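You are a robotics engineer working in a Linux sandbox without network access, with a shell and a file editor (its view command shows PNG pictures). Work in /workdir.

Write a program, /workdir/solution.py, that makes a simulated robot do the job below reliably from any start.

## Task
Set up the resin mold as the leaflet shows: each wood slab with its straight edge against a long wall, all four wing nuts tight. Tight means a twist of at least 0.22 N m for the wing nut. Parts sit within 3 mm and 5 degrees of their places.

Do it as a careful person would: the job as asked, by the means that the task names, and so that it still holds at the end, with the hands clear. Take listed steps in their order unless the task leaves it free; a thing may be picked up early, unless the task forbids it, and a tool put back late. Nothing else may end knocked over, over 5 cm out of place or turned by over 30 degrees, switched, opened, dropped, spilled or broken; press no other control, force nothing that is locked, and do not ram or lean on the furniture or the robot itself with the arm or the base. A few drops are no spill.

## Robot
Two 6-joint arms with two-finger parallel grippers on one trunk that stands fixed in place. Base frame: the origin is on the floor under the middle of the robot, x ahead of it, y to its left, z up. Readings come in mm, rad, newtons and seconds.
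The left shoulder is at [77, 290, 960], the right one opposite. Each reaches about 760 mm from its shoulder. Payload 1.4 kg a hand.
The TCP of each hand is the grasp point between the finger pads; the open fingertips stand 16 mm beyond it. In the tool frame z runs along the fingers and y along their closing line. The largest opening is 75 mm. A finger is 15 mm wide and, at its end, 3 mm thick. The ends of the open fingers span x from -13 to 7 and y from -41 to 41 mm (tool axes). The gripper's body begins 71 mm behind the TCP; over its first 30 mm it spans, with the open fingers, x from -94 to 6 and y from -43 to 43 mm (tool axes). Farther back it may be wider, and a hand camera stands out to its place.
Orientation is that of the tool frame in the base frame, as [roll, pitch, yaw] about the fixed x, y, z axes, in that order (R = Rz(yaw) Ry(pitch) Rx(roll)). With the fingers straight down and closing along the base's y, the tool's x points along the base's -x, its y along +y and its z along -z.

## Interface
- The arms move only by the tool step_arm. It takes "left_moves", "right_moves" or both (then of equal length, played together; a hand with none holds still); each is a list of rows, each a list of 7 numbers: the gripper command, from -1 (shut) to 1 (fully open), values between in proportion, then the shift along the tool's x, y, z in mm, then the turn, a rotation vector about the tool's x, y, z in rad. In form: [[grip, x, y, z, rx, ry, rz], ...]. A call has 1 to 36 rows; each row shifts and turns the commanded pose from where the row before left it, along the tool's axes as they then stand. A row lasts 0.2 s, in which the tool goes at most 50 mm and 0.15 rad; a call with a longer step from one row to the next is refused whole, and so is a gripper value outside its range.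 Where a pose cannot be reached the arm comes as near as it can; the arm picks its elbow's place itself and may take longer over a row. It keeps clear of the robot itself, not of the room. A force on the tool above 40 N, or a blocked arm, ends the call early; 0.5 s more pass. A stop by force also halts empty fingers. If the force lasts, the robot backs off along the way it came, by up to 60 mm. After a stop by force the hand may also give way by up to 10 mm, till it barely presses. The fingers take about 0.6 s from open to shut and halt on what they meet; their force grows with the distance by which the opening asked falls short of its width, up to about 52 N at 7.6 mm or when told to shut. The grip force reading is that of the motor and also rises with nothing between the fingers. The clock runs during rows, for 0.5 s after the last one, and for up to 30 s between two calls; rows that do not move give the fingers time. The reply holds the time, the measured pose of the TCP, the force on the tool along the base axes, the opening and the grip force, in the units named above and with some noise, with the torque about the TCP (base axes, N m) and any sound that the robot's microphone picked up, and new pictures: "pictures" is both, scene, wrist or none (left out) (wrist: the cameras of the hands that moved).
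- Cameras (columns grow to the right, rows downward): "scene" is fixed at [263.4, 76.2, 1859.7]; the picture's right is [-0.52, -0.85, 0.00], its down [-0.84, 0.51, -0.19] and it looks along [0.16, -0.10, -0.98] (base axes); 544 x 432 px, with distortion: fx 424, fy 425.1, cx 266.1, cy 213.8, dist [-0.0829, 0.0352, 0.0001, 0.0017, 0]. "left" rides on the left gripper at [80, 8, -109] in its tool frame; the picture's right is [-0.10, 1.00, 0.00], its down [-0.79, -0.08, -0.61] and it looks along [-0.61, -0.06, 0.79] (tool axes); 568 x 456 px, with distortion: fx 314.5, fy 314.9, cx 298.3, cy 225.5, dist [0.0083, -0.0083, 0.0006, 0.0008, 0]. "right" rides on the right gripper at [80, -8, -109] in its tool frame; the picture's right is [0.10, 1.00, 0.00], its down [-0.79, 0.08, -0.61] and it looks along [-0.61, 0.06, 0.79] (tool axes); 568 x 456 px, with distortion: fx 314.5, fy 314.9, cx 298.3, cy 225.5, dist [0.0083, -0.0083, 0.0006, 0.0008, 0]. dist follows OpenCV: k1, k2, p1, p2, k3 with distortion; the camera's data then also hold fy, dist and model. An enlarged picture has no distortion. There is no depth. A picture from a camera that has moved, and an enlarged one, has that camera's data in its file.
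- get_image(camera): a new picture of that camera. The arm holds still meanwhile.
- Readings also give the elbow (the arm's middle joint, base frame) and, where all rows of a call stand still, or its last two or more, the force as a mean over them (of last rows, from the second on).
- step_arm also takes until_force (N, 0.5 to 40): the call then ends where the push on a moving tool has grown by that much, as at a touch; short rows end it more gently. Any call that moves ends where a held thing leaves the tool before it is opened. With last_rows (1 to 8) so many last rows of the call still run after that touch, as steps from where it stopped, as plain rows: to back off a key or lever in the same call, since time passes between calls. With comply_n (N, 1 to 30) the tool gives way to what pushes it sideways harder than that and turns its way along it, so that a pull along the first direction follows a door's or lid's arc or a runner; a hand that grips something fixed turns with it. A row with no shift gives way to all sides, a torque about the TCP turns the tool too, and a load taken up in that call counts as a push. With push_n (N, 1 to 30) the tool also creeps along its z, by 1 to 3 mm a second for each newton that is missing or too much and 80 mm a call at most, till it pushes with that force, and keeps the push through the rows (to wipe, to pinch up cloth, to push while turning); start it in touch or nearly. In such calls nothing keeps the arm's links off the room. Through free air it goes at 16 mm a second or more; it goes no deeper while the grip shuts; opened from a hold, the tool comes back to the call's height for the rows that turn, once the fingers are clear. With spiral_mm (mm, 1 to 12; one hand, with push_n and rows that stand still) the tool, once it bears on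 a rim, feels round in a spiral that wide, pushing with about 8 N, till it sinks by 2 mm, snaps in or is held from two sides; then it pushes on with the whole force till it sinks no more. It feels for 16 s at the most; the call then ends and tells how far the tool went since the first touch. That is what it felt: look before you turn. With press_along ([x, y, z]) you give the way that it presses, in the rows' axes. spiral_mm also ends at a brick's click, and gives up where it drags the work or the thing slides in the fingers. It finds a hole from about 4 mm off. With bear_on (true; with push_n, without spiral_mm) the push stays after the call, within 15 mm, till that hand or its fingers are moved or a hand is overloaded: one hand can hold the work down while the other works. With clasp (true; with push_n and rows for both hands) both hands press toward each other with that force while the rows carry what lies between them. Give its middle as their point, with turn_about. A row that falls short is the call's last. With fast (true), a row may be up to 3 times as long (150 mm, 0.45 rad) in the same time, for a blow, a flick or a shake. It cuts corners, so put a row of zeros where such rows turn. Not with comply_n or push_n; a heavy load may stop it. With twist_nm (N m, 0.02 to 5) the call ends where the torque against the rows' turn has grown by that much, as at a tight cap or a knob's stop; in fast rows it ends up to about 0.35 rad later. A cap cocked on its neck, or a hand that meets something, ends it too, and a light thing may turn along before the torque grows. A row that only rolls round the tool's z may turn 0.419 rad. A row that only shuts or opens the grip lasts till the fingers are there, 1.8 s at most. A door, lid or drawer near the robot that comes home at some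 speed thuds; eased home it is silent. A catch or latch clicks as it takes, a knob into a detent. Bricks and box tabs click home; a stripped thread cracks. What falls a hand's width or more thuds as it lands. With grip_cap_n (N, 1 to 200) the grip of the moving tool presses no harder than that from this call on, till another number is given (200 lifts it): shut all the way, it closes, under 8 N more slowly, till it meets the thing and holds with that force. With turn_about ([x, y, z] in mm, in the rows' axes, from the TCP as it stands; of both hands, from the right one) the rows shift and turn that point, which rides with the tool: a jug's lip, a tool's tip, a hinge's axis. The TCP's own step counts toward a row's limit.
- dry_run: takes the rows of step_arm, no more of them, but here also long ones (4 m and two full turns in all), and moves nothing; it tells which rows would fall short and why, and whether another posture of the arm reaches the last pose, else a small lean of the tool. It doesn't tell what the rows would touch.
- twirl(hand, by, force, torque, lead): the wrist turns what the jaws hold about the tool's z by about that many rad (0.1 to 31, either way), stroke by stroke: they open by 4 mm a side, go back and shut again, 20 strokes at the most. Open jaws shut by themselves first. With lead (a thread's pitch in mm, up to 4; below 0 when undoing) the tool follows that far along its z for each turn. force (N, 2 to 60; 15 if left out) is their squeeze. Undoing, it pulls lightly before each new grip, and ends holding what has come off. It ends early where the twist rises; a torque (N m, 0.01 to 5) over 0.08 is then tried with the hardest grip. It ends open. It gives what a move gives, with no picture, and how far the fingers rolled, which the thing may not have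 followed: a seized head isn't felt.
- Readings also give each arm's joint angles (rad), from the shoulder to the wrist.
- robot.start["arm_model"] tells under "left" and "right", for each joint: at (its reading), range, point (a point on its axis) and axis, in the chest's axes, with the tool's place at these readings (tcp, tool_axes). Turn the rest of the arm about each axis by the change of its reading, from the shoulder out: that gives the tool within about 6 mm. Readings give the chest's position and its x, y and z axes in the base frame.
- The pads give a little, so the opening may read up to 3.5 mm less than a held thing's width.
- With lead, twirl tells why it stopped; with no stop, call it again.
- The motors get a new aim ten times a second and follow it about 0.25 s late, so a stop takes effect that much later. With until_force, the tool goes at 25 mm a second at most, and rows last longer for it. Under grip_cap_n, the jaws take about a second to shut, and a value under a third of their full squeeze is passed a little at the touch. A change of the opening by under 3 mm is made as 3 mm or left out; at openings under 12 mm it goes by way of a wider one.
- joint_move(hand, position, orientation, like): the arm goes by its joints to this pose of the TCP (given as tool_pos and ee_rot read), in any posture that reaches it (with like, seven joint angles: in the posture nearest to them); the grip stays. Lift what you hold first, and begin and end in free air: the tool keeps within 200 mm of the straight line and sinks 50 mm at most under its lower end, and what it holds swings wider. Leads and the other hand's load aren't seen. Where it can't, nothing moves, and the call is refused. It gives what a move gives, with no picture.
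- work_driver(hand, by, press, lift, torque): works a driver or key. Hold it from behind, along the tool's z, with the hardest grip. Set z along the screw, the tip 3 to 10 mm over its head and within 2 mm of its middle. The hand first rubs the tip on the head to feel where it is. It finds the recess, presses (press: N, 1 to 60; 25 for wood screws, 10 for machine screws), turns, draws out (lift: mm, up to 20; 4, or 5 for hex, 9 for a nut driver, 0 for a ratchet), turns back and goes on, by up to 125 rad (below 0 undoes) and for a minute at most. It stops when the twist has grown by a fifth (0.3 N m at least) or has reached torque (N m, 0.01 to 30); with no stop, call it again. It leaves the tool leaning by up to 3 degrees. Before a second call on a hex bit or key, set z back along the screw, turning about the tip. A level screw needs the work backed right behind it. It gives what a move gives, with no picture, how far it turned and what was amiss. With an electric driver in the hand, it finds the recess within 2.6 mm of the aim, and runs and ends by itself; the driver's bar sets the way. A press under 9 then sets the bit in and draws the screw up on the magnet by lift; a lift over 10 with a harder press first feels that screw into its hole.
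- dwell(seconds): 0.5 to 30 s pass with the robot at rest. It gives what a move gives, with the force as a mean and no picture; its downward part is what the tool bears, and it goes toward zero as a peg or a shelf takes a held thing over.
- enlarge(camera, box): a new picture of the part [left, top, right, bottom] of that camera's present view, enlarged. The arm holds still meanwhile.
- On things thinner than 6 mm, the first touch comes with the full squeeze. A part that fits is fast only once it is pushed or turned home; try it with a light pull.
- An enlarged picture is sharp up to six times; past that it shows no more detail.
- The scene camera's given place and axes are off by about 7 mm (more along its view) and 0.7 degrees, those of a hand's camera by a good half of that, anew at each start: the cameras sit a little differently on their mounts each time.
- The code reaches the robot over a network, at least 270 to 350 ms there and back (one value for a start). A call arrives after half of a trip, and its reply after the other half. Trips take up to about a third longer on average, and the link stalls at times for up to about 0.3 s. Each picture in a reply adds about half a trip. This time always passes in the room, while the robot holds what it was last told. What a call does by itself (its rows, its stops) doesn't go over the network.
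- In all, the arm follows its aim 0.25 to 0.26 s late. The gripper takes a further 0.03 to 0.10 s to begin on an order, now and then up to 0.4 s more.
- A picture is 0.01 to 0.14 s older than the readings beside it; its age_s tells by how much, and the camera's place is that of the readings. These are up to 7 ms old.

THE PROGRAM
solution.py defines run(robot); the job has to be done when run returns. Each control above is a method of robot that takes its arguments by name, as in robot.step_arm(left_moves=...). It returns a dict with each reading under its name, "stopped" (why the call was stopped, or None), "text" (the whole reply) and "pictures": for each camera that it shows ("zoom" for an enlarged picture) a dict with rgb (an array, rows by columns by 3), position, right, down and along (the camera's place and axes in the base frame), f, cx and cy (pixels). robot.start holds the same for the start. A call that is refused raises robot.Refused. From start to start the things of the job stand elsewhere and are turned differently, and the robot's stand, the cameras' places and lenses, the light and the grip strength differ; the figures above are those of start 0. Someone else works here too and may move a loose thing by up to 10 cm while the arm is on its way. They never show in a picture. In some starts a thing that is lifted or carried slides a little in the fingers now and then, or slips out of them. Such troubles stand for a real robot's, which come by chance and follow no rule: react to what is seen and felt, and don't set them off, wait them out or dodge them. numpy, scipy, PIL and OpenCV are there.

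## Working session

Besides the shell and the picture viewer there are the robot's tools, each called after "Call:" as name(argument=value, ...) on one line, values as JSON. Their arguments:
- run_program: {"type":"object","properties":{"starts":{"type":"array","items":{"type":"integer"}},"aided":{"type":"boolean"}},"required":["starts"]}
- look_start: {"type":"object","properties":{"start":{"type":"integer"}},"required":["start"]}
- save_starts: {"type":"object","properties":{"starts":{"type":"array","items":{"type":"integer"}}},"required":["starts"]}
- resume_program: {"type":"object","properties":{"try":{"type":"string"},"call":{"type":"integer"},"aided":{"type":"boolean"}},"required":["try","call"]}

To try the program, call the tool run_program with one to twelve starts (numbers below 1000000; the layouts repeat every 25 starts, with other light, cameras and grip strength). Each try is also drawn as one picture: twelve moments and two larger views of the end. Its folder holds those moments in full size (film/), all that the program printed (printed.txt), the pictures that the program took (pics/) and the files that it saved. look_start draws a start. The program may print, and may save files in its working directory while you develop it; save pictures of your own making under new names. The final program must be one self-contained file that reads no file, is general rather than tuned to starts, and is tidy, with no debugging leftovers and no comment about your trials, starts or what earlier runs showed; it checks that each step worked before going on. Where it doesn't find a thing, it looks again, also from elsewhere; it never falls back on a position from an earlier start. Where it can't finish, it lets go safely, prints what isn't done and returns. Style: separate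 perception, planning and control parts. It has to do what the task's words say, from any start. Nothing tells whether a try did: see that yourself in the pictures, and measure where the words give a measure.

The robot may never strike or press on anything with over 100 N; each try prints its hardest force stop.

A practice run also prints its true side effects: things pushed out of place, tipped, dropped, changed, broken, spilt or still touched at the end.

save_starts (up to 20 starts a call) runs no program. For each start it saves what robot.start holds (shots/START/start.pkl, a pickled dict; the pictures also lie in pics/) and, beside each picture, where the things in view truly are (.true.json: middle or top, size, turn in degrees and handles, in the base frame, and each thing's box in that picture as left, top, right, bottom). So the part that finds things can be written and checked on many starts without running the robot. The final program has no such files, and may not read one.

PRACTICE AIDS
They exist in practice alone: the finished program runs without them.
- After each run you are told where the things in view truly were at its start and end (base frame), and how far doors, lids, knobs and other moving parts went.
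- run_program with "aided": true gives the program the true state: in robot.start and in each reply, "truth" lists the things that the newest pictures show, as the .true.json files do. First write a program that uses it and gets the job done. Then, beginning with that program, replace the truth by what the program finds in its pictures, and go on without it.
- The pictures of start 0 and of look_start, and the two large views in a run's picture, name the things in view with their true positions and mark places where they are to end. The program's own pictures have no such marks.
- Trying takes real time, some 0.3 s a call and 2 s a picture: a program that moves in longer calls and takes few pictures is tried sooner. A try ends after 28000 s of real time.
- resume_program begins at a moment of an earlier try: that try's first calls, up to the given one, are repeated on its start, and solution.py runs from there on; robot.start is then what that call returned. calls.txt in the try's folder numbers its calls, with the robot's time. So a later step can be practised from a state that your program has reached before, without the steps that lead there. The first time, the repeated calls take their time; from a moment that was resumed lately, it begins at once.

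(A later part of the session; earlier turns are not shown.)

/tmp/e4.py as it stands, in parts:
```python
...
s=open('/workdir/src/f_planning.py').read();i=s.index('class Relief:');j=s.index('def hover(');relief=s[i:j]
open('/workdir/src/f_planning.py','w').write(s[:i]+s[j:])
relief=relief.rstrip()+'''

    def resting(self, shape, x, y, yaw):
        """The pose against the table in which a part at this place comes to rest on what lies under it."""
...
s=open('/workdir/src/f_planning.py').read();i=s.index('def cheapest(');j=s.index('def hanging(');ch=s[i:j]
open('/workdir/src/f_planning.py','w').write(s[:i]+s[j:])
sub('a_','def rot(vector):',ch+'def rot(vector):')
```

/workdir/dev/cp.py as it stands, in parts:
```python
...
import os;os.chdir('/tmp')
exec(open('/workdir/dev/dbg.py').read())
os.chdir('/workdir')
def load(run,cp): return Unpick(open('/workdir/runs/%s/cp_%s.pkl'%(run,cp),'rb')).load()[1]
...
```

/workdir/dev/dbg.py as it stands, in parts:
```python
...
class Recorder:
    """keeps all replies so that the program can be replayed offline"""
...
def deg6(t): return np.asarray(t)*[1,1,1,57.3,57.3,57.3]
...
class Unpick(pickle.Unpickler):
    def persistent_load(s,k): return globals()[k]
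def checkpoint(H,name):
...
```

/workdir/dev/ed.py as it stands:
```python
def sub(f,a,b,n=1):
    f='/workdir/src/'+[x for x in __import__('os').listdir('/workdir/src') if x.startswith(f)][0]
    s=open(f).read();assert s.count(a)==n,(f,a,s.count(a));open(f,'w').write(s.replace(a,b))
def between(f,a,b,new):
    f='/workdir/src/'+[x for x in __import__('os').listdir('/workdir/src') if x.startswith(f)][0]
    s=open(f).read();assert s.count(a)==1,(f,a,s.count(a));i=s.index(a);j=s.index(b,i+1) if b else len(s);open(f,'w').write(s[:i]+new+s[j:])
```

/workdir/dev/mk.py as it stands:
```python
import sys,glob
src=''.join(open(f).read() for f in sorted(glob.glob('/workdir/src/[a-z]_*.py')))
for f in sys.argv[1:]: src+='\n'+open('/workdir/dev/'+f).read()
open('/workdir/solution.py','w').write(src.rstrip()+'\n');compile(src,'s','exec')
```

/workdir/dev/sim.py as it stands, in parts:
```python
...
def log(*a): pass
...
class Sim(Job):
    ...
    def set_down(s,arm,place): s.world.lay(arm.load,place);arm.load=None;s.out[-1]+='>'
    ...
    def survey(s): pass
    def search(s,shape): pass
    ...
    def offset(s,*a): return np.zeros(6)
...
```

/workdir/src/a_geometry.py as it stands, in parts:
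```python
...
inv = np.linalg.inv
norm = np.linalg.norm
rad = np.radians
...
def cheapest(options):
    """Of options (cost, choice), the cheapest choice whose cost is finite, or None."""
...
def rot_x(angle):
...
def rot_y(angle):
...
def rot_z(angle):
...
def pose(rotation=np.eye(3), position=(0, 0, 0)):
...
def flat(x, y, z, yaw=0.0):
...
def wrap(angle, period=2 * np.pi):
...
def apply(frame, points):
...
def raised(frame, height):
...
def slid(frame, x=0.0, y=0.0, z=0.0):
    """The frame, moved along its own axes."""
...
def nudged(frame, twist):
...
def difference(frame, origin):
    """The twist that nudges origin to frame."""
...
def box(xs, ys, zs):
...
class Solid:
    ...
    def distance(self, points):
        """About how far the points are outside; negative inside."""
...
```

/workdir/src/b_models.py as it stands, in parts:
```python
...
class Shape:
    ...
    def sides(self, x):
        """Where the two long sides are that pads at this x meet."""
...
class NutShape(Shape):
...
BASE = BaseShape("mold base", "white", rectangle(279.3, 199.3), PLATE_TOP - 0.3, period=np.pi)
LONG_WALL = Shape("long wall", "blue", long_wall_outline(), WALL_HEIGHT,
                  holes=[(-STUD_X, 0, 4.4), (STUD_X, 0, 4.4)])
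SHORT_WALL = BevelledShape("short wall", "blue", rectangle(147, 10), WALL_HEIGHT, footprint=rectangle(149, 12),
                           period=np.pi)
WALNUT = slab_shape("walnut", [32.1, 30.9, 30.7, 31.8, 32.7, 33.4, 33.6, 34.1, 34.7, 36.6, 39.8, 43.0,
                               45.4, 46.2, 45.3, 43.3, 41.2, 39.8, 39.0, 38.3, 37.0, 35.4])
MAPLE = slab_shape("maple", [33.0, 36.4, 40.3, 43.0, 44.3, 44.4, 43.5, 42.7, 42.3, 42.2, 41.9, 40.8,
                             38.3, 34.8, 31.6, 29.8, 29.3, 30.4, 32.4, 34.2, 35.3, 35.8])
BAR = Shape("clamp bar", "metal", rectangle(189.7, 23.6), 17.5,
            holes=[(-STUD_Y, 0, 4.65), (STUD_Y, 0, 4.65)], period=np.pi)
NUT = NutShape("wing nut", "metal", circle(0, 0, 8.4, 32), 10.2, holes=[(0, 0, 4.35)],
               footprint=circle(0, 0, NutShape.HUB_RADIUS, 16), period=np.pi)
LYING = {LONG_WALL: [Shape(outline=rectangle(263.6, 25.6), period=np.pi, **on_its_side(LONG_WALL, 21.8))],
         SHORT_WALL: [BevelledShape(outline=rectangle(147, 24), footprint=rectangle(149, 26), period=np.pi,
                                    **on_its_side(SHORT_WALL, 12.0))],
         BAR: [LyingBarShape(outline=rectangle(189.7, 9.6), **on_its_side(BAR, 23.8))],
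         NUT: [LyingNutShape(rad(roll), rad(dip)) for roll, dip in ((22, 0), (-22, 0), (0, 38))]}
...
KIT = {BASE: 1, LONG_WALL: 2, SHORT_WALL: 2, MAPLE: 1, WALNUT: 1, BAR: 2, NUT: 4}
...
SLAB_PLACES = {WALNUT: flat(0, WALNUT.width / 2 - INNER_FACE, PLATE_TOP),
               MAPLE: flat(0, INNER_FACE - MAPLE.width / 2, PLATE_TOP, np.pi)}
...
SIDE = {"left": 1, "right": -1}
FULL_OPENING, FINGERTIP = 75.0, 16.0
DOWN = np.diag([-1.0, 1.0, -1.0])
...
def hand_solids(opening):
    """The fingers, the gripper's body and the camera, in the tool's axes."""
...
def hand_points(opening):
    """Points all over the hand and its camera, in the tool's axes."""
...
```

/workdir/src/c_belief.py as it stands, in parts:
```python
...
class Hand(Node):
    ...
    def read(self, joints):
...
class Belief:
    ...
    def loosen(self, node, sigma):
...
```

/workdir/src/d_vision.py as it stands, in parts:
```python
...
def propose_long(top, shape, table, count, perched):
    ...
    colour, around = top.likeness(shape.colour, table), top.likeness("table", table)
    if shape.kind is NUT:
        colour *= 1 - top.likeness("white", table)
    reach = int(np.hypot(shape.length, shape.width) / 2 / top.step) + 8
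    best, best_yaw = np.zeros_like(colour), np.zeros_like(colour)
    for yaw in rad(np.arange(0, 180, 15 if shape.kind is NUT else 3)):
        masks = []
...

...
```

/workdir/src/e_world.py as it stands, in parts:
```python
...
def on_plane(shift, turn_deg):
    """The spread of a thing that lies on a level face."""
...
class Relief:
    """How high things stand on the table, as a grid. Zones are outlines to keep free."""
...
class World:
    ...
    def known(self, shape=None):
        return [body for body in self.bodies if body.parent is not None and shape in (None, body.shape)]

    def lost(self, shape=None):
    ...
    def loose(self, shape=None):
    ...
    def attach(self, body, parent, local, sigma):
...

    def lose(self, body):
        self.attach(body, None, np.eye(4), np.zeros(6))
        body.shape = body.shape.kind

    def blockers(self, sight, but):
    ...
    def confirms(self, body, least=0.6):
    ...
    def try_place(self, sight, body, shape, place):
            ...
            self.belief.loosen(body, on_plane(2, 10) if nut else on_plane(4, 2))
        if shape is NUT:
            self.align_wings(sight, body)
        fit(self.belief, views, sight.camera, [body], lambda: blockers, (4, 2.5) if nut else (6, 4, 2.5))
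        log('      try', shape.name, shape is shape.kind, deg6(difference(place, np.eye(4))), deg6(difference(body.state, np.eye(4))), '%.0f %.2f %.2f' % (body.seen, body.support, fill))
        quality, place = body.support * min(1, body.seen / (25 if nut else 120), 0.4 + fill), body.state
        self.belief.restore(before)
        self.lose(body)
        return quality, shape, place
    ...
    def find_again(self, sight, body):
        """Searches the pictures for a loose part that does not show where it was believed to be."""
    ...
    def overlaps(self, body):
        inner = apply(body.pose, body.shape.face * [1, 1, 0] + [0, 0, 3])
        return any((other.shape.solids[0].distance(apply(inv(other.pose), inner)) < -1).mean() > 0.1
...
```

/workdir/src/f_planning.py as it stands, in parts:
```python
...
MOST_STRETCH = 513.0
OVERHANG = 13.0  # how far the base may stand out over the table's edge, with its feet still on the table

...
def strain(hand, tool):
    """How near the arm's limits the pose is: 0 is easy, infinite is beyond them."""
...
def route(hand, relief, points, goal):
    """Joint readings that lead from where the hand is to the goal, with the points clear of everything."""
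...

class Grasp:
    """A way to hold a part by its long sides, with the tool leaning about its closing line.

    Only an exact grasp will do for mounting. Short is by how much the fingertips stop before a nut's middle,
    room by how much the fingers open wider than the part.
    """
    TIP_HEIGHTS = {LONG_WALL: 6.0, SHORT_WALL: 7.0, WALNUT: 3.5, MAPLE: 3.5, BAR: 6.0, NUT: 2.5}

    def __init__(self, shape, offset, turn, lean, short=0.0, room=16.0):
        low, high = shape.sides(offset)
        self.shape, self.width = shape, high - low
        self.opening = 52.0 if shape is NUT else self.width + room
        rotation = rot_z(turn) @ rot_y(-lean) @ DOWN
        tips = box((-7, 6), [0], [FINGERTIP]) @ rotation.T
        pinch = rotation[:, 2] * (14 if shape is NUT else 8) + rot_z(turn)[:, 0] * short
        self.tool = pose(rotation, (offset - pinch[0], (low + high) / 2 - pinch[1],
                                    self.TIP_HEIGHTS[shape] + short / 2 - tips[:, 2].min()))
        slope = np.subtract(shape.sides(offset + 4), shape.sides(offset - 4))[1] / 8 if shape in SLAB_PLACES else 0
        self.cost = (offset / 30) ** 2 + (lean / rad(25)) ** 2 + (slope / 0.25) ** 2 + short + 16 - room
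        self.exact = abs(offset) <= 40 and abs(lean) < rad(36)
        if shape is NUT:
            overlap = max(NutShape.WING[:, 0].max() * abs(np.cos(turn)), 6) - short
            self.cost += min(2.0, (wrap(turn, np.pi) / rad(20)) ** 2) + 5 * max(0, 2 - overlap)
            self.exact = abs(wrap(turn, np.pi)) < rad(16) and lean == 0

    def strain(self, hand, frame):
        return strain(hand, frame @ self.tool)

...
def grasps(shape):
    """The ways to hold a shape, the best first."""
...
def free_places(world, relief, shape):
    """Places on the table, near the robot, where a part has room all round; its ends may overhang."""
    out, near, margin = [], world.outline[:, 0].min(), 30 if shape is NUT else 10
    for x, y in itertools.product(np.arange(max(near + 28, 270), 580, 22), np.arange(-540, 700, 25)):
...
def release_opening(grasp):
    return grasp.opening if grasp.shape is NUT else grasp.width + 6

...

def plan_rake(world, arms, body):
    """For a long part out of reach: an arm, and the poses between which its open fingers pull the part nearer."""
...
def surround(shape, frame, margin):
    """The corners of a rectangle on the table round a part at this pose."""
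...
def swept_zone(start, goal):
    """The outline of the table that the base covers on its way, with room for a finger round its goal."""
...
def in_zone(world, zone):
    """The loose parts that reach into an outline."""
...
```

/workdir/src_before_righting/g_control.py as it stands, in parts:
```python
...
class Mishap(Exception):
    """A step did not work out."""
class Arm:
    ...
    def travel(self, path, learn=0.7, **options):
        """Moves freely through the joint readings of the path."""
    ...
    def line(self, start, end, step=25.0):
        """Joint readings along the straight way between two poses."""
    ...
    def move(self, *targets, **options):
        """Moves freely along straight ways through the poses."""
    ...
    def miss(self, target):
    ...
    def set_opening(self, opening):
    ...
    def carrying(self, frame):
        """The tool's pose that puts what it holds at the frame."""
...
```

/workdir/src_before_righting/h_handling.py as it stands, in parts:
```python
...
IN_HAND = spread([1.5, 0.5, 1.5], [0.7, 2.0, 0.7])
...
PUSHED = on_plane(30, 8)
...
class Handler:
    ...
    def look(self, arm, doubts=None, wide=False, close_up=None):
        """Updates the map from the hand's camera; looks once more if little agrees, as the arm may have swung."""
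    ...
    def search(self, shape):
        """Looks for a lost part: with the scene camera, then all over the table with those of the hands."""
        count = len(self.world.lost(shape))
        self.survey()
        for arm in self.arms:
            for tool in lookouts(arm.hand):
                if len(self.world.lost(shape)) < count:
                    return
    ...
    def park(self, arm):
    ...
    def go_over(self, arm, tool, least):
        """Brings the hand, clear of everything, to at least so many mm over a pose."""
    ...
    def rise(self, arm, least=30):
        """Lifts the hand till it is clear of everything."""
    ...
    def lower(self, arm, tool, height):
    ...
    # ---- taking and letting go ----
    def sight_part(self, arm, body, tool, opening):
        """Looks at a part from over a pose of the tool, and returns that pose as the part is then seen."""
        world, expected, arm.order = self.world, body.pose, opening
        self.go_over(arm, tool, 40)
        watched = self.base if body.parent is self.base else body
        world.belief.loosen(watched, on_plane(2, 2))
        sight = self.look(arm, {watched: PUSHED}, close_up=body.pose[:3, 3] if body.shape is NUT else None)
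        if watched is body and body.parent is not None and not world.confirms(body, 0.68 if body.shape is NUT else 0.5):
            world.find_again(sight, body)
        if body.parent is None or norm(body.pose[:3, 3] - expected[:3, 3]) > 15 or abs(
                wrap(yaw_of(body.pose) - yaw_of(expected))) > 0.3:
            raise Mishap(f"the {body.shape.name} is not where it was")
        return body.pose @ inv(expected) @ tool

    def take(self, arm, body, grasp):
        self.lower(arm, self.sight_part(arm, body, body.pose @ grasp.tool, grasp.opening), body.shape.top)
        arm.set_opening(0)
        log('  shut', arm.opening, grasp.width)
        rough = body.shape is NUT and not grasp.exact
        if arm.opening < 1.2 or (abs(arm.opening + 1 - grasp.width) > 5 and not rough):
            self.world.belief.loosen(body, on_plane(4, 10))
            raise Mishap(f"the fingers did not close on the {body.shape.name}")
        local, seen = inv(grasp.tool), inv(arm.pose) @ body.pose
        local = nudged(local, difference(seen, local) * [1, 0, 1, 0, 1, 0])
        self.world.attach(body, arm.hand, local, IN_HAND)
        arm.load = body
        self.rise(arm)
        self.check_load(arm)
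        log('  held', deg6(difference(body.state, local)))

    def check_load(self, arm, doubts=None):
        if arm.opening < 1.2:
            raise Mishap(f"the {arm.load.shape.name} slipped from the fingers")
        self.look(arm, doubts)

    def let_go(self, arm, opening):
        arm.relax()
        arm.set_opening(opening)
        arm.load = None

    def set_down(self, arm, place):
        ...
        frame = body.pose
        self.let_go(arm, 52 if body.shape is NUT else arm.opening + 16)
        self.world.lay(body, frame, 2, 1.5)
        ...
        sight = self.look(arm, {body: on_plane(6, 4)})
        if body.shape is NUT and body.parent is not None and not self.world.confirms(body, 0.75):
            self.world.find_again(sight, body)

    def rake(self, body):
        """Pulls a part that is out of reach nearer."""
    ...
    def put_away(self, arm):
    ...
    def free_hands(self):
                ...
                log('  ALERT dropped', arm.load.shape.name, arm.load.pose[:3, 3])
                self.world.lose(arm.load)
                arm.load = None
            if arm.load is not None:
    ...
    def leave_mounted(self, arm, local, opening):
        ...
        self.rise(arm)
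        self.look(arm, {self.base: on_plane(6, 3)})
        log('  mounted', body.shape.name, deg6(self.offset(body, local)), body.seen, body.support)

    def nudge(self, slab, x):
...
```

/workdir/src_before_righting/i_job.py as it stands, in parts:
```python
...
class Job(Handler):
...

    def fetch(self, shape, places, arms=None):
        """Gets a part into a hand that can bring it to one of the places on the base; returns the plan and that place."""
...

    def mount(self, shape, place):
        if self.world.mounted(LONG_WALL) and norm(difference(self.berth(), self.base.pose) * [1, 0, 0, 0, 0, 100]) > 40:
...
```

```bash
cd /workdir && python - <<'EOF'
exec(open('dev/ed.py').read())
# world
sub('e_','''body.parent is not None and shape in (None, body.shape)]''','''body.parent is not None and shape in (None, body.shape.kind)]''')
sub('e_','''    def lose(self, body):
        self.attach(body, None, np.eye(4), np.zeros(6))
        body.shape = body.shape.kind
''','''    def lose(self, body, fallen=False):
        self.attach(body, None, np.eye(4), np.zeros(6))
        body.shape, body.fallen = body.shape.kind, body.fallen or fallen
''')
sub('e_','''body.shape.face * [1, 1, 0] + [0, 0, 3])''','''body.shape.face * [1, 1, 0] + [0, 0, 1.5])''')
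sub('e_','''        quality, place = body.support * min(1, body.seen / (25 if nut else 120), 0.4 + fill), body.state
''','''        quality, place = body.support * min(1, body.seen / (25 if nut else 120), 0.4 + fill), body.state
        quality -= 0.04 * (shape is not shape.kind)
''')
# planning
between('f_','class Grasp:','    def strain(self, hand, frame):','''class Grasp:
    """A way to hold a part by its long sides, with the tool leaning about its closing line.

    Only an exact grasp will do for mounting a part, or for standing a lying one up. Short is by how much
    the fingertips stop before a nut's middle, room by how much the fingers open wider than the part.
    """
    TIP_HEIGHTS = {LONG_WALL: 6.0, SHORT_WALL: 7.0, WALNUT: 3.5, MAPLE: 3.5, BAR: 6.0, NUT: 2.5}
    LYING_TIP_HEIGHTS = {LONG_WALL: 6.0, SHORT_WALL: 2.5, BAR: 8.0, NUT: 1.1}

    def __init__(self, shape, offset, turn, lean, short=0.0, room=16.0):
        (low, high), lying = shape.sides(offset), shape is not shape.kind
        self.shape, self.width = shape, high - low
        self.opening = 52.0 if shape is NUT else self.width + room
        rotation = rot_z(turn) @ rot_y(-lean) @ DOWN
        tips = box((-7, 6), [0], [FINGERTIP]) @ rotation.T
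        pinch = rotation[:, 2] * (14 if shape is NUT else 8) + rot_z(turn)[:, 0] * short
        height = (self.LYING_TIP_HEIGHTS if lying else self.TIP_HEIGHTS)[shape.kind] + short / 2
        self.tool = pose(rotation, (offset - pinch[0], (low + high) / 2 - pinch[1], height - tips[:, 2].min()))
        slope = np.subtract(shape.sides(offset + 4), shape.sides(offset - 4))[1] / 8 if shape in SLAB_PLACES else 0
        self.cost = (offset / 30) ** 2 + (lean / rad(25)) ** 2 + (slope / 0.25) ** 2 + short + 16 - room
        self.exact = (30 if lying else 0) <= abs(offset) <= 40 and abs(lean) < rad(25 if lying else 36)
        if shape.kind is NUT:
            askew, overlap = abs(wrap(turn, np.pi)), max(NutShape.WING[:, 0].max() * abs(np.cos(turn)), 6) - short
            self.cost += min(2.0, (askew / rad(20)) ** 2) + 5 * max(0, 2 - overlap)
            self.exact = askew < rad(1) and lean < rad(50) if lying else askew < rad(16) and lean == 0

''')
sub('f_','''    if shape is NUT:
        ways = [(0, turn, rad(lean), short) for turn in rad(np.arange(0, 360, 15))
                for lean, short in ((0, 0), (15, 0), (30, 0), (40, 0), (47, 0), (53, 0), (55, 4), (56, 8), (57, 12), (58, 16))]
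''','''    if shape.kind is NUT:
        leans = [*((lean, 0) for lean in (-22, 0, 15, 30, 40, 47, 53)), (55, 4), (56, 8), (57, 12), (58, 16)]
        ways = [(0 if shape is NUT else 4, turn, rad(lean), short)
                for turn in rad(np.arange(0, 360, 15)) for lean, short in leans]
''')
sub('f_','30 if shape is NUT else 10','30 if shape.kind is NUT else 10')
sub('f_','return grasp.opening if grasp.shape is NUT else','return grasp.opening if grasp.shape.kind is NUT else')
sub('f_','''def plan_rake(world, arms, body):''','''def tipped_up(world, nut, zones):
    """Poses on the free table in which a lying nut is tipped up so far that it drops onto its underside."""
    tipped = pose(rot_y(-rad(68)))
    tipped = raised(tipped, -min(apply(tipped, solid.corners)[:, 2].min() for solid in nut.shape.extras))
    places = free_places(world, Relief(world, [nut], zones), nut.shape)[::7]
    return [place @ tipped for place in sorted(places, key=lambda place: norm((place - nut.pose)[:2, 3]))]


def meeting_poses(world, giver, shape):
    """Poses of a lying long part, in the air between the arms, in which its top is toward the other arm."""
    side = SIDE[giver.name]
    meeting = pose(rot_x(-side * np.pi / 4) @ rot_z(np.pi * (side > 0)), (380, 0, world.level + 130))
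    return [meeting @ flat(0, 0, 0, turn) for turn in np.arange(0, 6, shape.period)]


def plan_handover(giver, taker):
    """The grasp in which the taker best takes the giver's lying part by its proper sides."""
    frame, options = giver.load.upright_pose, []
    for grasp in grasps(giver.load.shape.kind):
        tool = frame @ grasp.tool
        points = apply(inv(giver.pose) @ tool, hand_points(round(grasp.opening + MEETING_ROOM)))
        if grasp.exact and min(solid.distance(points).min() for solid in hand_solids(FULL_OPENING / 2)) > 10:
            options.append((grasp.cost + strain(taker.hand, tool) + strain(taker.hand, slid(tool, z=-70)), grasp))
    return cheapest(options)


def plan_rake(world, arms, body):''')
sub('f_','''OVERHANG = 13.0''','''MEETING_ROOM = 10.0  # by how much wider than usual the fingers open for a part in the other hand
OVERHANG = 13.0''')
# handling
sub('h_','''        count = len(self.world.lost(shape))
        self.survey()
''','''        count = len(self.world.lost(shape))
        for body in self.world.lost(shape):
            body.fallen = True
        self.survey()
''')
between('h_','    def sight_part(self','    def check_load(','''    def sight_part(self, arm, body, tool, opening):
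        """Looks at a part from over a pose of the tool, and returns that pose as the part is then seen."""
        world, shape, expected, arm.order = self.world, body.shape, body.pose, opening
        self.go_over(arm, tool, 40)
        watched, nut = self.base if body.parent is self.base else body, shape.kind is NUT
        world.belief.loosen(watched, on_plane(2, 2))
        sight = self.look(arm, {watched: PUSHED}, close_up=body.pose[:3, 3] if nut else None)
        if watched is body and body.parent is not None and not world.confirms(body, 0.68 if nut else 0.5):
            world.find_again(sight, body)
        moved = difference(body.pose, expected)
        if body.parent is None or body.shape is not shape or norm(moved[:3]) > 15 or norm(moved[3:]) > 0.3:
            raise Mishap(f"the {shape.name} is not where it was")
        return body.pose @ inv(expected) @ tool

    def grip(self, arm, body, grasp, frame):
        """Shuts the fingers on a part that is at the frame."""
        arm.set_opening(0)
        log('  shut', arm.opening, grasp.width)
        rough = body.shape.kind is NUT and not (body.shape is NUT and grasp.exact)
        if arm.opening < 1.2 or (abs(arm.opening + 0.6 - grasp.width) > 3 and not rough):
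            raise Mishap(f"the fingers did not close on the {body.shape.name}")
        local = inv(grasp.tool)
        local = nudged(local, difference(inv(arm.pose) @ frame, local) * [1, 0, 1, 0, 1, 0])
        self.world.attach(body, arm.hand, local, IN_HAND)
        arm.load, body.shape = body, grasp.shape

    def take(self, arm, body, grasp):
        tool = self.sight_part(arm, body, body.pose @ grasp.tool, grasp.opening)
        try:
            self.lower(arm, tool, body.shape.top)
            self.grip(arm, body, grasp, body.pose)
        except Mishap:
            self.world.lose(body, fallen=True)
            raise
        self.rise(arm)
        self.check_load(arm)
        log('  held', deg6(difference(body.state, inv(grasp.tool))))

''')
sub('h_','''52 if body.shape is NUT else arm.opening + 16''','''52 if body.shape.kind is NUT else arm.opening + 16''')
sub('h_','''        if body.shape is NUT and body.parent is not None and not''','''        if body.shape.kind is NUT and body.parent is not None and not''')
sub('h_','''    def rake(self, body):''','''    def tip_up(self, arm, place):
        """Lets go of a lying nut in a pose from which it drops onto its underside."""
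        nut = arm.load
        self.world.attach(nut, arm.hand, inv(arm.pose) @ nut.upright_pose, 2 * IN_HAND)
        place, nut.shape = place @ nut.shape.upright, NUT
        self.set_down(arm, place)

    def back_off(self, arm, opening):
        self.let_go(arm, opening)
        arm.move(slid(arm.pose, z=-60), pace=20)

    def hand_over(self, giver, place):
        """Passes a lying part to the other hand, which takes it by its proper sides and stands it on the table."""
        body, taker = giver.load, next(arm for arm in self.arms if arm is not giver)
        self.go_over(giver, giver.carrying(place), 0)
        self.check_load(giver)
        grasp = plan_handover(giver, taker)
        if grasp is None:
            raise Mishap(f"the other hand cannot take the {body.shape.name}")
        tool, taker.order = body.upright_pose @ grasp.tool, grasp.opening + MEETING_ROOM
        taker.travel(route(taker.hand, Relief(self.world), taker.points(), slid(tool, z=-70)))
        try:
            taker.move(slid(tool, z=-35), pace=20)
            taker.move(tool, pace=10, learn=0, look=True)
            log('  meet', deg6(taker.miss(tool)), grasp.tool[0, 3])
            self.grip(taker, body, grasp, body.upright_pose)
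        except Mishap:
            self.back_off(taker, grasp.opening + MEETING_ROOM)
            self.park(taker)
            raise
        self.world.belief.loosen(body, 2 * IN_HAND)
        self.back_off(giver, giver.opening + 16)
        self.park(giver)
        self.put_away(taker)
        self.world.lose(body)

    def rake(self, body):''')
sub('h_','''                self.world.lose(arm.load)
''','''                self.world.lose(arm.load, fallen=True)
''')
sub('h_','''        self.look(arm, {self.base: on_plane(6, 3)})
        log('  mounted', body.shape.name, deg6(self.offset(body, local)), body.seen, body.support)
''','''        self.look(arm, {self.base: on_plane(6, 3)} | ({body: 3 * play} if body.shape in SLAB_PLACES else {}))
        log('  mounted', body.shape.name, deg6(self.offset(body, local)), body.seen, body.support)
        if body.seen > 40 and body.support < 0.35:
            self.world.lose(body, fallen=True)
            raise Mishap(f"the {body.shape.name} is not in its place")
''')
# job
between('i_','    def fetch(self','    def mount(self','''    def locate(self, shape):
        """Looks for what is lost; all over for a part that fell, and for one of this shape if no other is at hand."""
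        world = self.world
        if world.lost():
            self.survey()
        for kind in KIT:
            if any(body.fallen or (kind is shape and not world.loose(shape)) for body in world.lost(kind)):
                self.search(kind)
        if not world.loose(shape):
            raise Mishap(f"no loose {shape.name} was found")

    def stand_up(self, body, zone):
        """Does the next thing that gets a lying part back on its underside."""
        nut, giver = body.shape.kind is NUT, self.arms[int(body.pose[1, 3] < 0)]
        goals = tipped_up(self.world, body, [zone]) if nut else meeting_poses(self.world, giver, body.shape)
        plan = self.pick([body], goals, [zone], None if nut else [giver])
        if plan is not None:
            finish = self.set_down if not plan.final else self.tip_up if nut else self.hand_over
            finish(plan.arm, plan.place)

    def fetch(self, shape, places, arms=None):
        """Gets a part into a hand that can bring it to one of the places on the base; returns the plan and that place."""
        for _ in range(8):
            self.locate(shape)
            zone, goals = swept_zone(self.base.pose, self.berth()), [self.base.pose @ place for place in places]
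            on_the_mold = in_zone(self.world, surround(BASE, self.base.pose, -4))
            upright = [body for body in self.world.loose(shape) if body.shape is shape]
            if on_the_mold:
                self.carry_off(on_the_mold, zone)
            elif not upright:
                self.stand_up(self.world.loose(shape)[0], zone)
            elif (plan := self.pick(upright, goals, [zone], arms)) is not None:
                if plan.final:
                    return plan, next(place for place, goal in zip(places, goals) if goal is plan.place)
                self.set_down(plan.arm, plan.place)
        raise Mishap(f"no way was found to bring a {shape.name}")

''')
EOF
cat dev/sim.py
```

```text
# offline: the job's planning with teleporting skills.  sim.py layouts... ; MOVE=seed moves parts at random
exec(open('/workdir/dev/core.py').read())
import os
def log(*a): pass
def checkpoint(*a): pass
class A:
    def __init__(s,n): s.name=n;s.hand=Hand(pose(position=(60,300*SIDE[n],960)));s.load=None;s.parked=True
class Sim(Job):
    def __init__(s,start,seed):
        s.world=W=World();s.arms=[A(n) for n in SIDE];s.base=W.base;s.done=1;s.out=[];s.rng=np.random.default_rng(seed*100+start);s.seed=seed
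        for sh,P in true_poses(start): W.lay(W.lost(sh)[0],P)
        bx,by=W.base.pose[:2,3];W.leaflet=flat(bx+135,by,740);W.outline=np.array([(bx-238,by-550),(bx-238,by+550),(bx+330,by+550),(bx+330,by-550)]);s.home=W.base.pose
    def shuffle(s,body):
        W=s.world;P=body.pose;R=Relief(W,[body])
        for _ in range(50):
            a=s.rng.uniform(0,6.3);Q=shifted(P,s.rng.uniform(30,100)*np.array([np.cos(a),np.sin(a),0]))@flat(0,0,0,s.rng.uniform(-.4,.4))
            if R.clearance(apply(Q,np.vstack([body.shape.sole,body.shape.sole*.5])),2)>-1 and W.on_table(apply(Q,body.shape.sole*.6)).min()>5 and min(norm(Q[:2,3]-a.hand.foot[:2,3]) for a in s.arms)<715:
                W.lay(body,Q);s.out.append('~');raise Mishap('moved')
    def take(s,arm,body,grasp):
        if s.seed and s.rng.random()<.25: s.shuffle(body)
        s.out.append(body.shape.name[:2]+arm.name[0].upper());s.world.attach(body,arm.hand,inv(grasp.tool),np.zeros(6));arm.load=body
    def set_down(s,arm,place): s.world.lay(arm.load,place);arm.load=None;s.out[-1]+='>'
    def insert(s,*a): pass
    def leave_mounted(s,arm,local,o): s.world.attach(arm.load,s.base,local,np.zeros(6));arm.load=None
    def close_gap(s,shape):
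        slab=s.world.mounted(shape)[0]
        if plan_nudge(s.world,s.arms,slab,0) is None: raise Mishap('no nudge')
        slab.state=SLAB_PLACES[shape]
    def tow(s,goal):
        if plan_tow(s.world,s.arms,goal) is None: raise Mishap('no tow')
        s.world.lay(s.base,goal);s.out.append('T(%d,%d)'%tuple(goal[:2,3]))
    def rake(s,body):
        p=plan_rake(s.world,s.arms,body)
        if p is None: raise Mishap('no rake '+body.shape.name+str(body.pose[:2,3]))
        w=(p[2]-p[1])[:3,3];s.world.lay(body,shifted(body.pose,w*(1-25/norm(w))));s.out.append('rake')
    def survey(s): pass
    def search(s,shape): pass
    def fasten(s,place):
        if screwing_strain(s.arms,s.base.pose)>1.3: s.move_base(screwing_berth(s.world,s.arms))
        stud=s.base.pose@place;arm=min(s.arms,key=lambda arm:plan_strokes(arm.hand,stud)[0]);s.start_nut(arm,place,plan_strokes(arm.hand,stud)[1]+np.pi/2)
    def offset(s,*a): return np.zeros(6)
    def free_hands(s): pass
    def withdraw(s): pass
    def persist(s,step):
        for attempt in range(MOST_TRIES):
            try: step();return True
            except Mishap as m:
                if str(m)!='moved': s.out.append('!!'+str(m));s.draw();return False
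        return False
    def draw(s):
        im=np.full((750,1600,3),255,np.uint8);c=lambda P:np.int32(np.c_[850-P[:,1],900-P[:,0]])
        cv2.polylines(im,[c(s.world.outline)],True,(0,0,0))
        for b in s.world.known(): cv2.polylines(im,[c(apply(b.pose,at_height(b.shape.footprint,0)))],True,(200,0,0) if b.parent is s.base else (0,0,200))
        cv2.imwrite('/workdir/view/sim.png',im[100:700,200:1500])
if __name__=='__main__':
  for st in map(int,sys.argv[1:]):
    t=time.time();J=Sim(st,int(os.environ.get('MOVE',0)));J.work();print(st,'%ds'%(time.time()-t),' '.join(J.out),flush=True)
```

```bash
cd /workdir && cat > dev/x12.py <<'EOF'
# stand up everything that lies, from a resumed state
class Fresh:
    def __init__(s,robot):
        s.r=robot;row=[[1,0,0,0,0,0,0]];s.start=robot.step_arm(left_moves=row,right_moves=row,pictures='both');s.Refused=robot.Refused
    def __getattr__(s,n): return getattr(s.r,n)
def run(robot):
    J=Job(Recorder(Fresh(robot)));W=J.world
    for b in W.bodies[1:]: b.fallen=True
    J.explore()
    def step():
        for _ in range(4):
            if W.lost(): J.survey()
            lying=[b for b in W.loose(kind) if b.shape is not kind]
            print(kind.name,len(lying),'lying',len(W.lost(kind)),'lost');checkpoint(J,'s%d'%REC.n)
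            if not lying: return
            J.stand_up(lying[0],swept_zone(J.base.pose,J.berth()))
    for kind in (SHORT_WALL,NUT,LONG_WALL,BAR): J.persist(step)
    J.withdraw()
EOF
python dev/mk.py dbg.py x12.py; ls runs/024_start13; for r in 13 5 0 3; do tail -2 runs/024_start$r/calls.txt | cut -c1-150; done
```

```text
calls.pkl
calls.txt
film
film.png
log.txt
ov
pics
printed.txt
solution.py
228 579.9 s enlarge
229 580.4 s enlarge
205 623.3 s step_arm
206 627.3 s step_arm
237 597.4 s step_arm
238 601.9 s step_arm
226 648.5 s step_arm
227 651.9 s step_arm
```

Call:
resume_program(try="024_start13", call=229)

```text
start 13: the program crashed; ended at 699 s after 21 calls; force stops 0; side effects: none; picture: runs/025_start13/film.png
truly, at the start (base frame, mm): long mold wall middle [499.0, 396.0, 753.0], turned -5.0 degrees; short mold wall middle [372.0, 279.0, 753.0], turned 7.0 degrees; walnut slab middle [527.0, -14.0, 749.0], turned -1.0 degrees; clamp bar middle [407.0, 540.0, 749.0], turned 91.0 degrees; long mold wall middle [533.0, 470.0, 753.0], turned 3.0 degrees; short mold wall middle [382.0, 54.0, 753.0], turned 4.0 degrees; maple slab middle [544.0, -100.0, 749.0], turned 4.0 degrees; clamp bar middle [468.0, 600.0, 749.0], turned 78.0 degrees; wing nut middle [357.0, -194.0, 750.0], turned 20.0 degrees; wing nut middle [508.0, -202.0, 750.0], turned 116.0 degrees; wing nut middle [494.0, -291.0, 750.0], turned -34.0 degrees; wing nut middle [570.0, -256.0, 750.0], turned -116.0 degrees; mold base middle [520.0, 200.0, 772.0], turned -90.0 degrees; mold leaflet middle [755.0, 178.0, 873.0], turned -91.0 degrees
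truly, at the end (base frame, mm): long mold wall middle [433.0, 369.0, 753.0], turned 0.0 degrees; short mold wall middle [369.0, 162.0, 746.0], turned 120.0 degrees; walnut slab middle [527.0, -14.0, 749.0], turned -1.0 degrees; clamp bar middle [408.0, 554.0, 752.0], turned 88.0 degrees; long mold wall middle [487.0, 578.0, 751.0], turned -8.0 degrees; short mold wall middle [348.0, 67.0, 746.0], turned 63.0 degrees; maple slab middle [544.0, -100.0, 749.0], turned 4.0 degrees; clamp bar middle [469.0, 607.0, 749.0], turned 81.0 degrees; wing nut middle [379.0, -194.0, 748.0], turned -80.0 degrees; wing nut middle [477.0, -224.0, 750.0], turned 88.0 degrees; wing nut middle [555.0, -332.0, 748.0], turned -133.0 degrees; wing nut middle [570.0, -256.0, 750.0], turned -116.0 degrees
short wall 2 lying 0 lost
Traceback (most recent call last):
  File "solution.py", line 2625, in run
    for kind in (SHORT_WALL,NUT,LONG_WALL,BAR): J.persist(step)
                                                ~~~~~~~~~^^^^^^
  File "solution.py", line 2521, in persist
    step()
    ~~~~^^
  File "solution.py", line 2622, in step
    print(kind.name,len(lying),'lying',len(W.lost(kind)),'lost');checkpoint(J,'s%d'%REC.n)
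                                                                 ~~~~~~~~~~^^^^^^^^^^^^^^^
  File "solution.py", line 2587, in checkpoint
    Pick(open('cp_%s.pkl'%name,'wb')).dump((REC.n,H));log('checkpoint',name)
    ~~~~~~~~~~~~~~~~~~~~~~~~~~~~~~~~~~~~~~^^^^^^^^^^^
  File "solution.py", line 2583, in persistent_id
    if isinstance(o,Shape): return [k for k,v in globals().items() if v is o][0]
                                   ~~~~~~~~~~~~~~~~~~~~~~~~~~~~~~~~~~~~~~~~~~^^^
IndexError: list index out of range
```

```bash
cd /workdir && python - <<'EOF'
s=open('dev/dbg.py').read()
s=s.replace("""        if isinstance(o,Shape): return [k for k,v in globals().items() if v is o][0]""","""        if isinstance(o,Shape):
            k=[k for k,v in globals().items() if v is o.kind][0]
            return k if o is o.kind else 'LYING[%s][%d]'%(k,LYING[o.kind].index(o))""")
s=s.replace("def persistent_load(s,k): return globals()[k]","def persistent_load(s,k): return eval(k,globals())")
open('dev/dbg.py','w').write(s)
EOF
python dev/mk.py dbg.py x12.py; grep -E "found|survey" runs/025_start13/log.txt | cut -c1-120
```

```text
  8    found mold base True 1.00 [517.7 202.9   0.    0.   -0.   90. ] False
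  8    found long wall True 1.00 [431.  371.6   0.   -0.   -0.    0.3] False
  8    found long wall False 0.96 [484.8 580.3   0.   -0.   -0.  172. ] False
  8    found short wall False 0.90 [344.7  69.4  -0.   -0.   -0.   85.9] False
  8    found maple slab True 1.00 [540.4 -97.8   0.   -0.   -0.    4. ] False
  8    found walnut slab True 0.99 [523.7 -11.5  -0.   -0.    0.   -0.6] False
  8    found clamp bar True 1.00 [467.3 611.7  -0.    0.    0.  171.2] False
  8    found clamp bar False 0.94 [406.4 560.4  -0.    0.    0.   -1.9] False
  8    found wing nut True 0.97 [ 567.  -253.6    0.    -0.     0.    62.6] False
  8    found wing nut True 0.96 [ 474.8 -220.8   -0.    -0.    -0.    86.4] False
  8    found wing nut False 0.89 [ 376.9 -190.     0.    -0.     0.    11. ] False
  8 survey lost ['short wall', 'wing nut']
  9    found short wall False 0.72 [365.4 165.    0.   -0.    0.  120. ] False
 16    found wing nut True 0.75 [399.9 729.9  -0.   -0.   -0.  175.8] False
```

Call:
resume_program(try="024_start13", call=229)

```text
start 13: the program ran to its end; ended at 1391 s after 332 calls; force stops 0; side effects: none; picture: runs/026_start13/film.png
truly, at the start (base frame, mm): long mold wall middle [499.0, 396.0, 753.0], turned -5.0 degrees; short mold wall middle [372.0, 279.0, 753.0], turned 7.0 degrees; walnut slab middle [527.0, -14.0, 749.0], turned -1.0 degrees; clamp bar middle [407.0, 540.0, 749.0], turned 91.0 degrees; long mold wall middle [533.0, 470.0, 753.0], turned 3.0 degrees; short mold wall middle [382.0, 54.0, 753.0], turned 4.0 degrees; maple slab middle [544.0, -100.0, 749.0], turned 4.0 degrees; clamp bar middle [468.0, 600.0, 749.0], turned 78.0 degrees; wing nut middle [357.0, -194.0, 750.0], turned 20.0 degrees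; wing nut middle [508.0, -202.0, 750.0], turned 116.0 degrees; wing nut middle [494.0, -291.0, 750.0], turned -34.0 degrees; wing nut middle [570.0, -256.0, 750.0], turned -116.0 degrees; mold base middle [520.0, 200.0, 772.0], turned -90.0 degrees; mold leaflet middle [755.0, 178.0, 873.0], turned -91.0 degrees
truly, at the end (base frame, mm): 
short wall 2 lying 0 lost
short wall 1 lying 1 lost
short wall 0 lying 2 lost
wing nut 1 lying 0 lost
wing nut 0 lying 0 lost
long wall 1 lying 0 lost
long wall 1 lying 0 lost
long wall 1 lying 0 lost
long wall 1 lying 0 lost
long wall 1 lying 0 lost
long wall 1 lying 0 lost
long wall 1 lying 0 lost
long wall 1 lying 0 lost
clamp bar 1 lying 0 lost
clamp bar 1 lying 0 lost
clamp bar 1 lying 0 lost
clamp bar 1 lying 0 lost
clamp bar 1 lying 0 lost
clamp bar 1 lying 0 lost
clamp bar 1 lying 0 lost
clamp bar 1 lying 0 lost
clamp bar 1 lying 0 lost
```

```bash
cd /workdir && grep -v -E "  try |   look . [0-9]+ (1.00|0.9)" runs/026_start13/log.txt | cut -c1-140 | uniq -f1 | head -120
```

```text
  8    found mold base True 1.00 [517.7 202.9   0.    0.   -0.   90. ] False
  8    found long wall True 1.00 [431.  370.9   0.   -0.   -0.    0.3] False
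  8    found long wall False 0.96 [484.7 580.3   0.   -0.   -0.  172. ] False
  8    found short wall False 0.89 [344.7  69.4  -0.   -0.   -0.   85.9] False
  8    found maple slab True 1.00 [540.4 -97.9   0.   -0.   -0.    4. ] False
  8    found walnut slab True 0.95 [523.7 -11.5  -0.   -0.    0.   -0.6] False
  8    found clamp bar True 1.00 [467.3 611.7  -0.    0.    0.  171.2] False
  8    found clamp bar False 0.94 [406.5 560.4  -0.    0.    0.   -1.9] False
  8    found wing nut True 0.98 [ 567.1 -253.5    0.    -0.     0.    62.2] False
  8    found wing nut True 0.96 [ 474.9 -220.8   -0.    -0.    -0.    86.8] False
  8    found wing nut False 0.90 [ 376.9 -190.     0.    -0.     0.    11.1] False
  8 survey lost ['short wall', 'wing nut']
  9    found short wall False 0.73 [365.5 164.9   0.   -0.    0.  120. ] False
 15    look r 699 0.87 sho 152 0.60
 15    found wing nut True 0.76 [431.  138.7  15.3  -0.4  -0.8  47.7] False
 16    look r 841 0.89 win 18 0.52
 17    look r 562 0.84 sho 177 0.68 win 9 0.53
 18    look r 890 0.80 wal 71 0.66 win 71 0.47
 19    look r 859 0.78 sho 179 0.65 sho 41 0.64 cla 34 0.05 win 67 0.36
 20 checkpoint s20
 20 plan short wall left True 1.2 [367.7 163.1] [380.   0.]
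 21    look l 396 0.86 
 24   lower [ 2.9 -1.6  1.6 -0.2 -0.5 -0.3]
 25   shut 25.3 26.0
 26   held [-2.6  0.5 -1.4 -0.1 -0.8 -1. ]
 27    look l 560 0.86 
 30   meet [ 0.6 -1.5 -2.  -0.8  0.2  0. ] -21.5
 31   shut 11.2 12.0
 36    look r 666 0.87 sho 167 0.66
 38   down [ 0.3 -0.2 -0.3 -0.1  0.1 -0.1]
 41    look r 703 0.89 
 47 survey lost ['short wall']
 47 checkpoint s47
 47 plan short wall left True 1.0 [347.4  68.4] [380.   0.]
 51   lower [0.1 1.1 0.9 0.1 0.1 0.1]
 52   shut 25.1 26.0
 53   held [ 0.1 -0.1 -1.1 -0.1 -0.2 -0.4]
 57   meet [ 0.1 -0.3 -1.2  0.  -0.   0.1] 22.7
 58   shut 11.2 12.0
 63    look r 589 0.80 win 97 0.12 win 46 0.60
 63   MISSING ['wing nut']
 65   down [ 0.5 -2.3 -1.6 -0.3  0.2  0.1]
 74    found wing nut True 0.74 [588.7 263.   65.1  -0.8  -3.   90.9] False
 74 survey lost ['short wall', 'short wall']
 74 checkpoint s74
 79 survey lost ['short wall', 'short wall']
 79 checkpoint s79
 79 plan wing nut right True 0.8 [ 381.2 -191.3] [ 372. -190.]
 81    look r 527 0.83 
 83   lower [ 0.2  0.5  0.7 -0.  -0.2  0.1]
 84   shut 35.9 36.0
 85    look r 235 0.86 
 85   held [-0.2 -0.1 -0.4 -0.   0.5 -0.1]
 86    look r 769 0.75 mol 129 0.66 lon 20 0.52 wal 48 0.46 win 121 0.69
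 88   down [-0.2 -1.4  0.8 -0.2  0.1 -0.2]
 91    look r 843 0.84 win 125 0.69
 97 survey lost ['short wall', 'short wall']
 97 checkpoint s97
102 survey lost ['short wall', 'short wall']
102 checkpoint s102
102 MISHAP the long wall is out of reach
107 survey lost ['short wall', 'short wall']
107 checkpoint s107
107 MISHAP the long wall is out of reach
112 survey lost ['short wall', 'short wall']
112 checkpoint s112
112 MISHAP the long wall is out of reach
117 survey lost ['short wall', 'short wall']
117 checkpoint s117
117 MISHAP the long wall is out of reach
122 survey lost ['short wall', 'short wall']
122 checkpoint s122
122 MISHAP the long wall is out of reach
127 survey lost ['short wall', 'short wall']
127 checkpoint s127
127 MISHAP the long wall is out of reach
132 survey lost ['short wall', 'short wall']
132 checkpoint s132
132 MISHAP the long wall is out of reach
137 survey lost ['short wall', 'short wall']
137 checkpoint s137
137 MISHAP the long wall is out of reach
142 survey lost ['short wall', 'short wall']
142 checkpoint s142
142 plan clamp bar left False 4.8 [405.  560.3] [372. 535.]
146   lower [ 0.5 -1.8  0.3  0.  -0.3 -0.2]
147   shut 9.9 9.6
148   held [-0.2  0.3 -1.9 -0.3 -0.5 -0.5]
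151   down [-1.9 -0.7 -0.5  0.2  0.6 -0.3]
160 survey lost ['short wall', 'short wall']
160 checkpoint s160
160 plan clamp bar left True 1.0 [371.9 534.7] [380.   0.]
164   lower [ 0.8 -0.1  0.9 -0.  -0.1  0.2]
165   shut 9.9 9.6
166   held [-1.2 -0.  -3.2  0.2 -1.3 -0.1]
167 MISHAP the other hand cannot take the clamp bar
173   down [ 5.6 -9.8 11.  -1.5 -1.5 -0.5]
182 survey lost ['short wall', 'short wall']
182 checkpoint s182
182 plan clamp bar left True 1.0 [377.8  23.7] [380.   0.]
185   lower [ 1.2 -0.7  1.2 -0.7 -0.   0. ]
186   shut 9.9 9.6
187    look l 498 0.89 
187   held [-0.3 -0.1 -3.5  0.1  1.4  0.3]
188    look l 425 0.86 
188 MISHAP the other hand cannot take the clamp bar
191    look l 479 0.89 
194   down [ 7.  -4.7 11.  -0.9 -1.5 -0.2]
203 survey lost ['short wall', 'short wall']
203 checkpoint s203
203 plan clamp bar left True 1.0 [379.8  29.6] [380.   0.]
207   lower [ 1.  -0.8 -0.2 -0.   0.   0.3]
208   shut 9.9 9.6
209   held [ 0.4  0.  -1.3  0.2  1.6  0.1]
210 MISHAP the other hand cannot take the clamp bar
216   down [ 0.7 -0.7  2.5 -0.4 -0.  -0. ]
225 survey lost ['short wall', 'short wall']
225 checkpoint s225
225 plan clamp bar left True 1.0 [372.9  34.4] [380.   0.]
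229   lower [ 2.5 -2.   1.1 -0.2 -0.4 -0.2]
```

View /workdir/runs/026_start13/film.png

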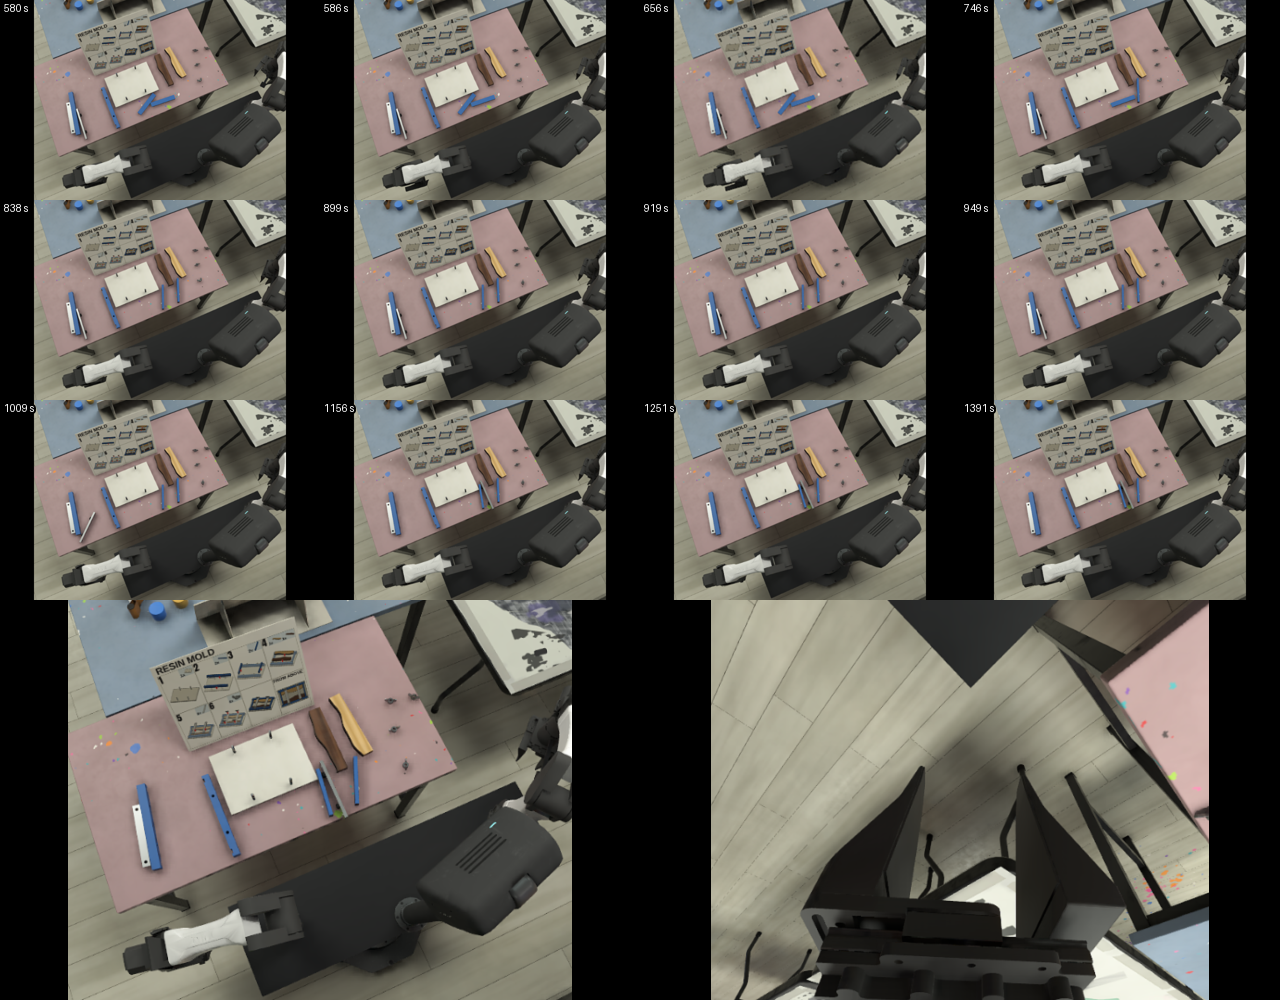

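```bash
cd /workdir && grep -E "^ 47 +try short" runs/026_start13/log.txt | cut -c1-150 | head -8; grep -E "^  8 +try wing" runs/026_start13/log.txt | grep -E "\[ 5[45][0-9]" | cut -c1-150;  cat > /tmp/g1.py <<'EOF'
exec(open('/workdir/dev/cp.py').read())
J=load('026_start13','s160');W=J.world
bar=[b for b in W.loose(BAR) if b.shape is not BAR][0]
giver,taker=J.arms
for shape in (LYING[BAR][0],LYING[LONG_WALL][0],LYING[SHORT_WALL][0]):
  for g in [g for g in grasps(shape) if g.exact][:4]:
    for M in meeting_poses(W,giver,shape)[:1]:
        tool=M@g.tool
        if strain(giver.hand,tool)==np.inf: continue
        frame=M@shape.upright;out=[]
        for t in grasps(shape.kind):
            tt=frame@t.tool;pts=apply(inv(tool)@tt,hand_points(round(t.opening+MEETING_ROOM)))
            s=strain(taker.hand,tt)+strain(taker.hand,slid(tt,z=-70))
            if s<np.inf and abs(t.tool[0,2])<.01 and t.opening-t.width>10: out.append((int(t.tool[0,3]),round(min(so.distance(pts).min() for so in hand_solids(round(g.width+16))))))
        print(shape.name,g.tool[0,3],g.tool[0,0],sorted(out))
EOF
python /tmp/g1.py
```

```text
 47       try short wall True [368. -38.   0.   0.   0. 159.] [370.3 -40.    0.   -0.    0.  157.7] 99 0.62 1.00
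 47       try short wall True [366. -52.   0.   0.   0. 171.] [356.5 -49.6  -0.   -0.    0.  158.3] 100 0.60 1.00
 47       try short wall True [454. -86.   0.   0.   0. 144.] [454.1 -85.3  -0.   -0.   -0.  144.2] 72 0.28 1.00
 47       try short wall True [467.3 -83.1  18.    0.    0.  153. ] [465.9 -84.1  17.9   1.1   3.7 153.1] 72 0.50 1.00
 47       try short wall False [374. -42.   0.   0.   0. 162.] [377.4 -36.9   0.   -0.    0.  157.8] 107 0.55 1.00
 47       try short wall False [752. 520.   0.   0.   0. 123.] [751.  520.4  -0.   -0.   -0.  123. ] 141 0.04 1.00
 47       try short wall False [736. 496.   0.   0.   0.  90.] [740.1 495.8   0.   -0.    0.   91.6] 144 0.05 1.00
clamp bar -30.0 1.0 [(-60, -6), (-50, -6), (-40, -6), (-30, -6), (-20, -5), (-10, -5), (0, -5), (10, -3), (20, 1), (30, 5), (40, 9), (50, 10), (60, 11)]
clamp bar 30.0 1.0 [(-60, 9), (-50, 8), (-40, 6), (-30, 1), (-20, -3), (-10, -5), (0, -6), (10, -6), (20, -6), (30, -6), (40, -5), (50, -5), (60, -5)]
long wall -30.0 1.0 [(-60, -6), (-50, -6), (-40, -7), (-30, -7), (-20, -7), (-10, -7), (0, -7), (10, -7), (20, -5), (30, 0), (40, 3), (50, 4), (60, 5)]
long wall 30.0 1.0 [(-60, 5), (-50, 5), (-40, 2), (-30, -1), (-20, -5), (-10, -6), (0, -6), (10, -6), (20, -7), (30, -7), (40, -7), (50, -7), (60, -7)]
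short wall -30.0 1.0 [(-40, -6), (-30, -6), (-20, -6), (-10, -4), (0, -4), (10, -4), (20, -1), (30, 2), (40, 6)]
short wall 30.0 1.0 [(-40, 8), (-30, 4), (-20, 0), (-10, -4), (0, -4), (10, -4), (20, -6), (30, -6), (40, -6)]
```

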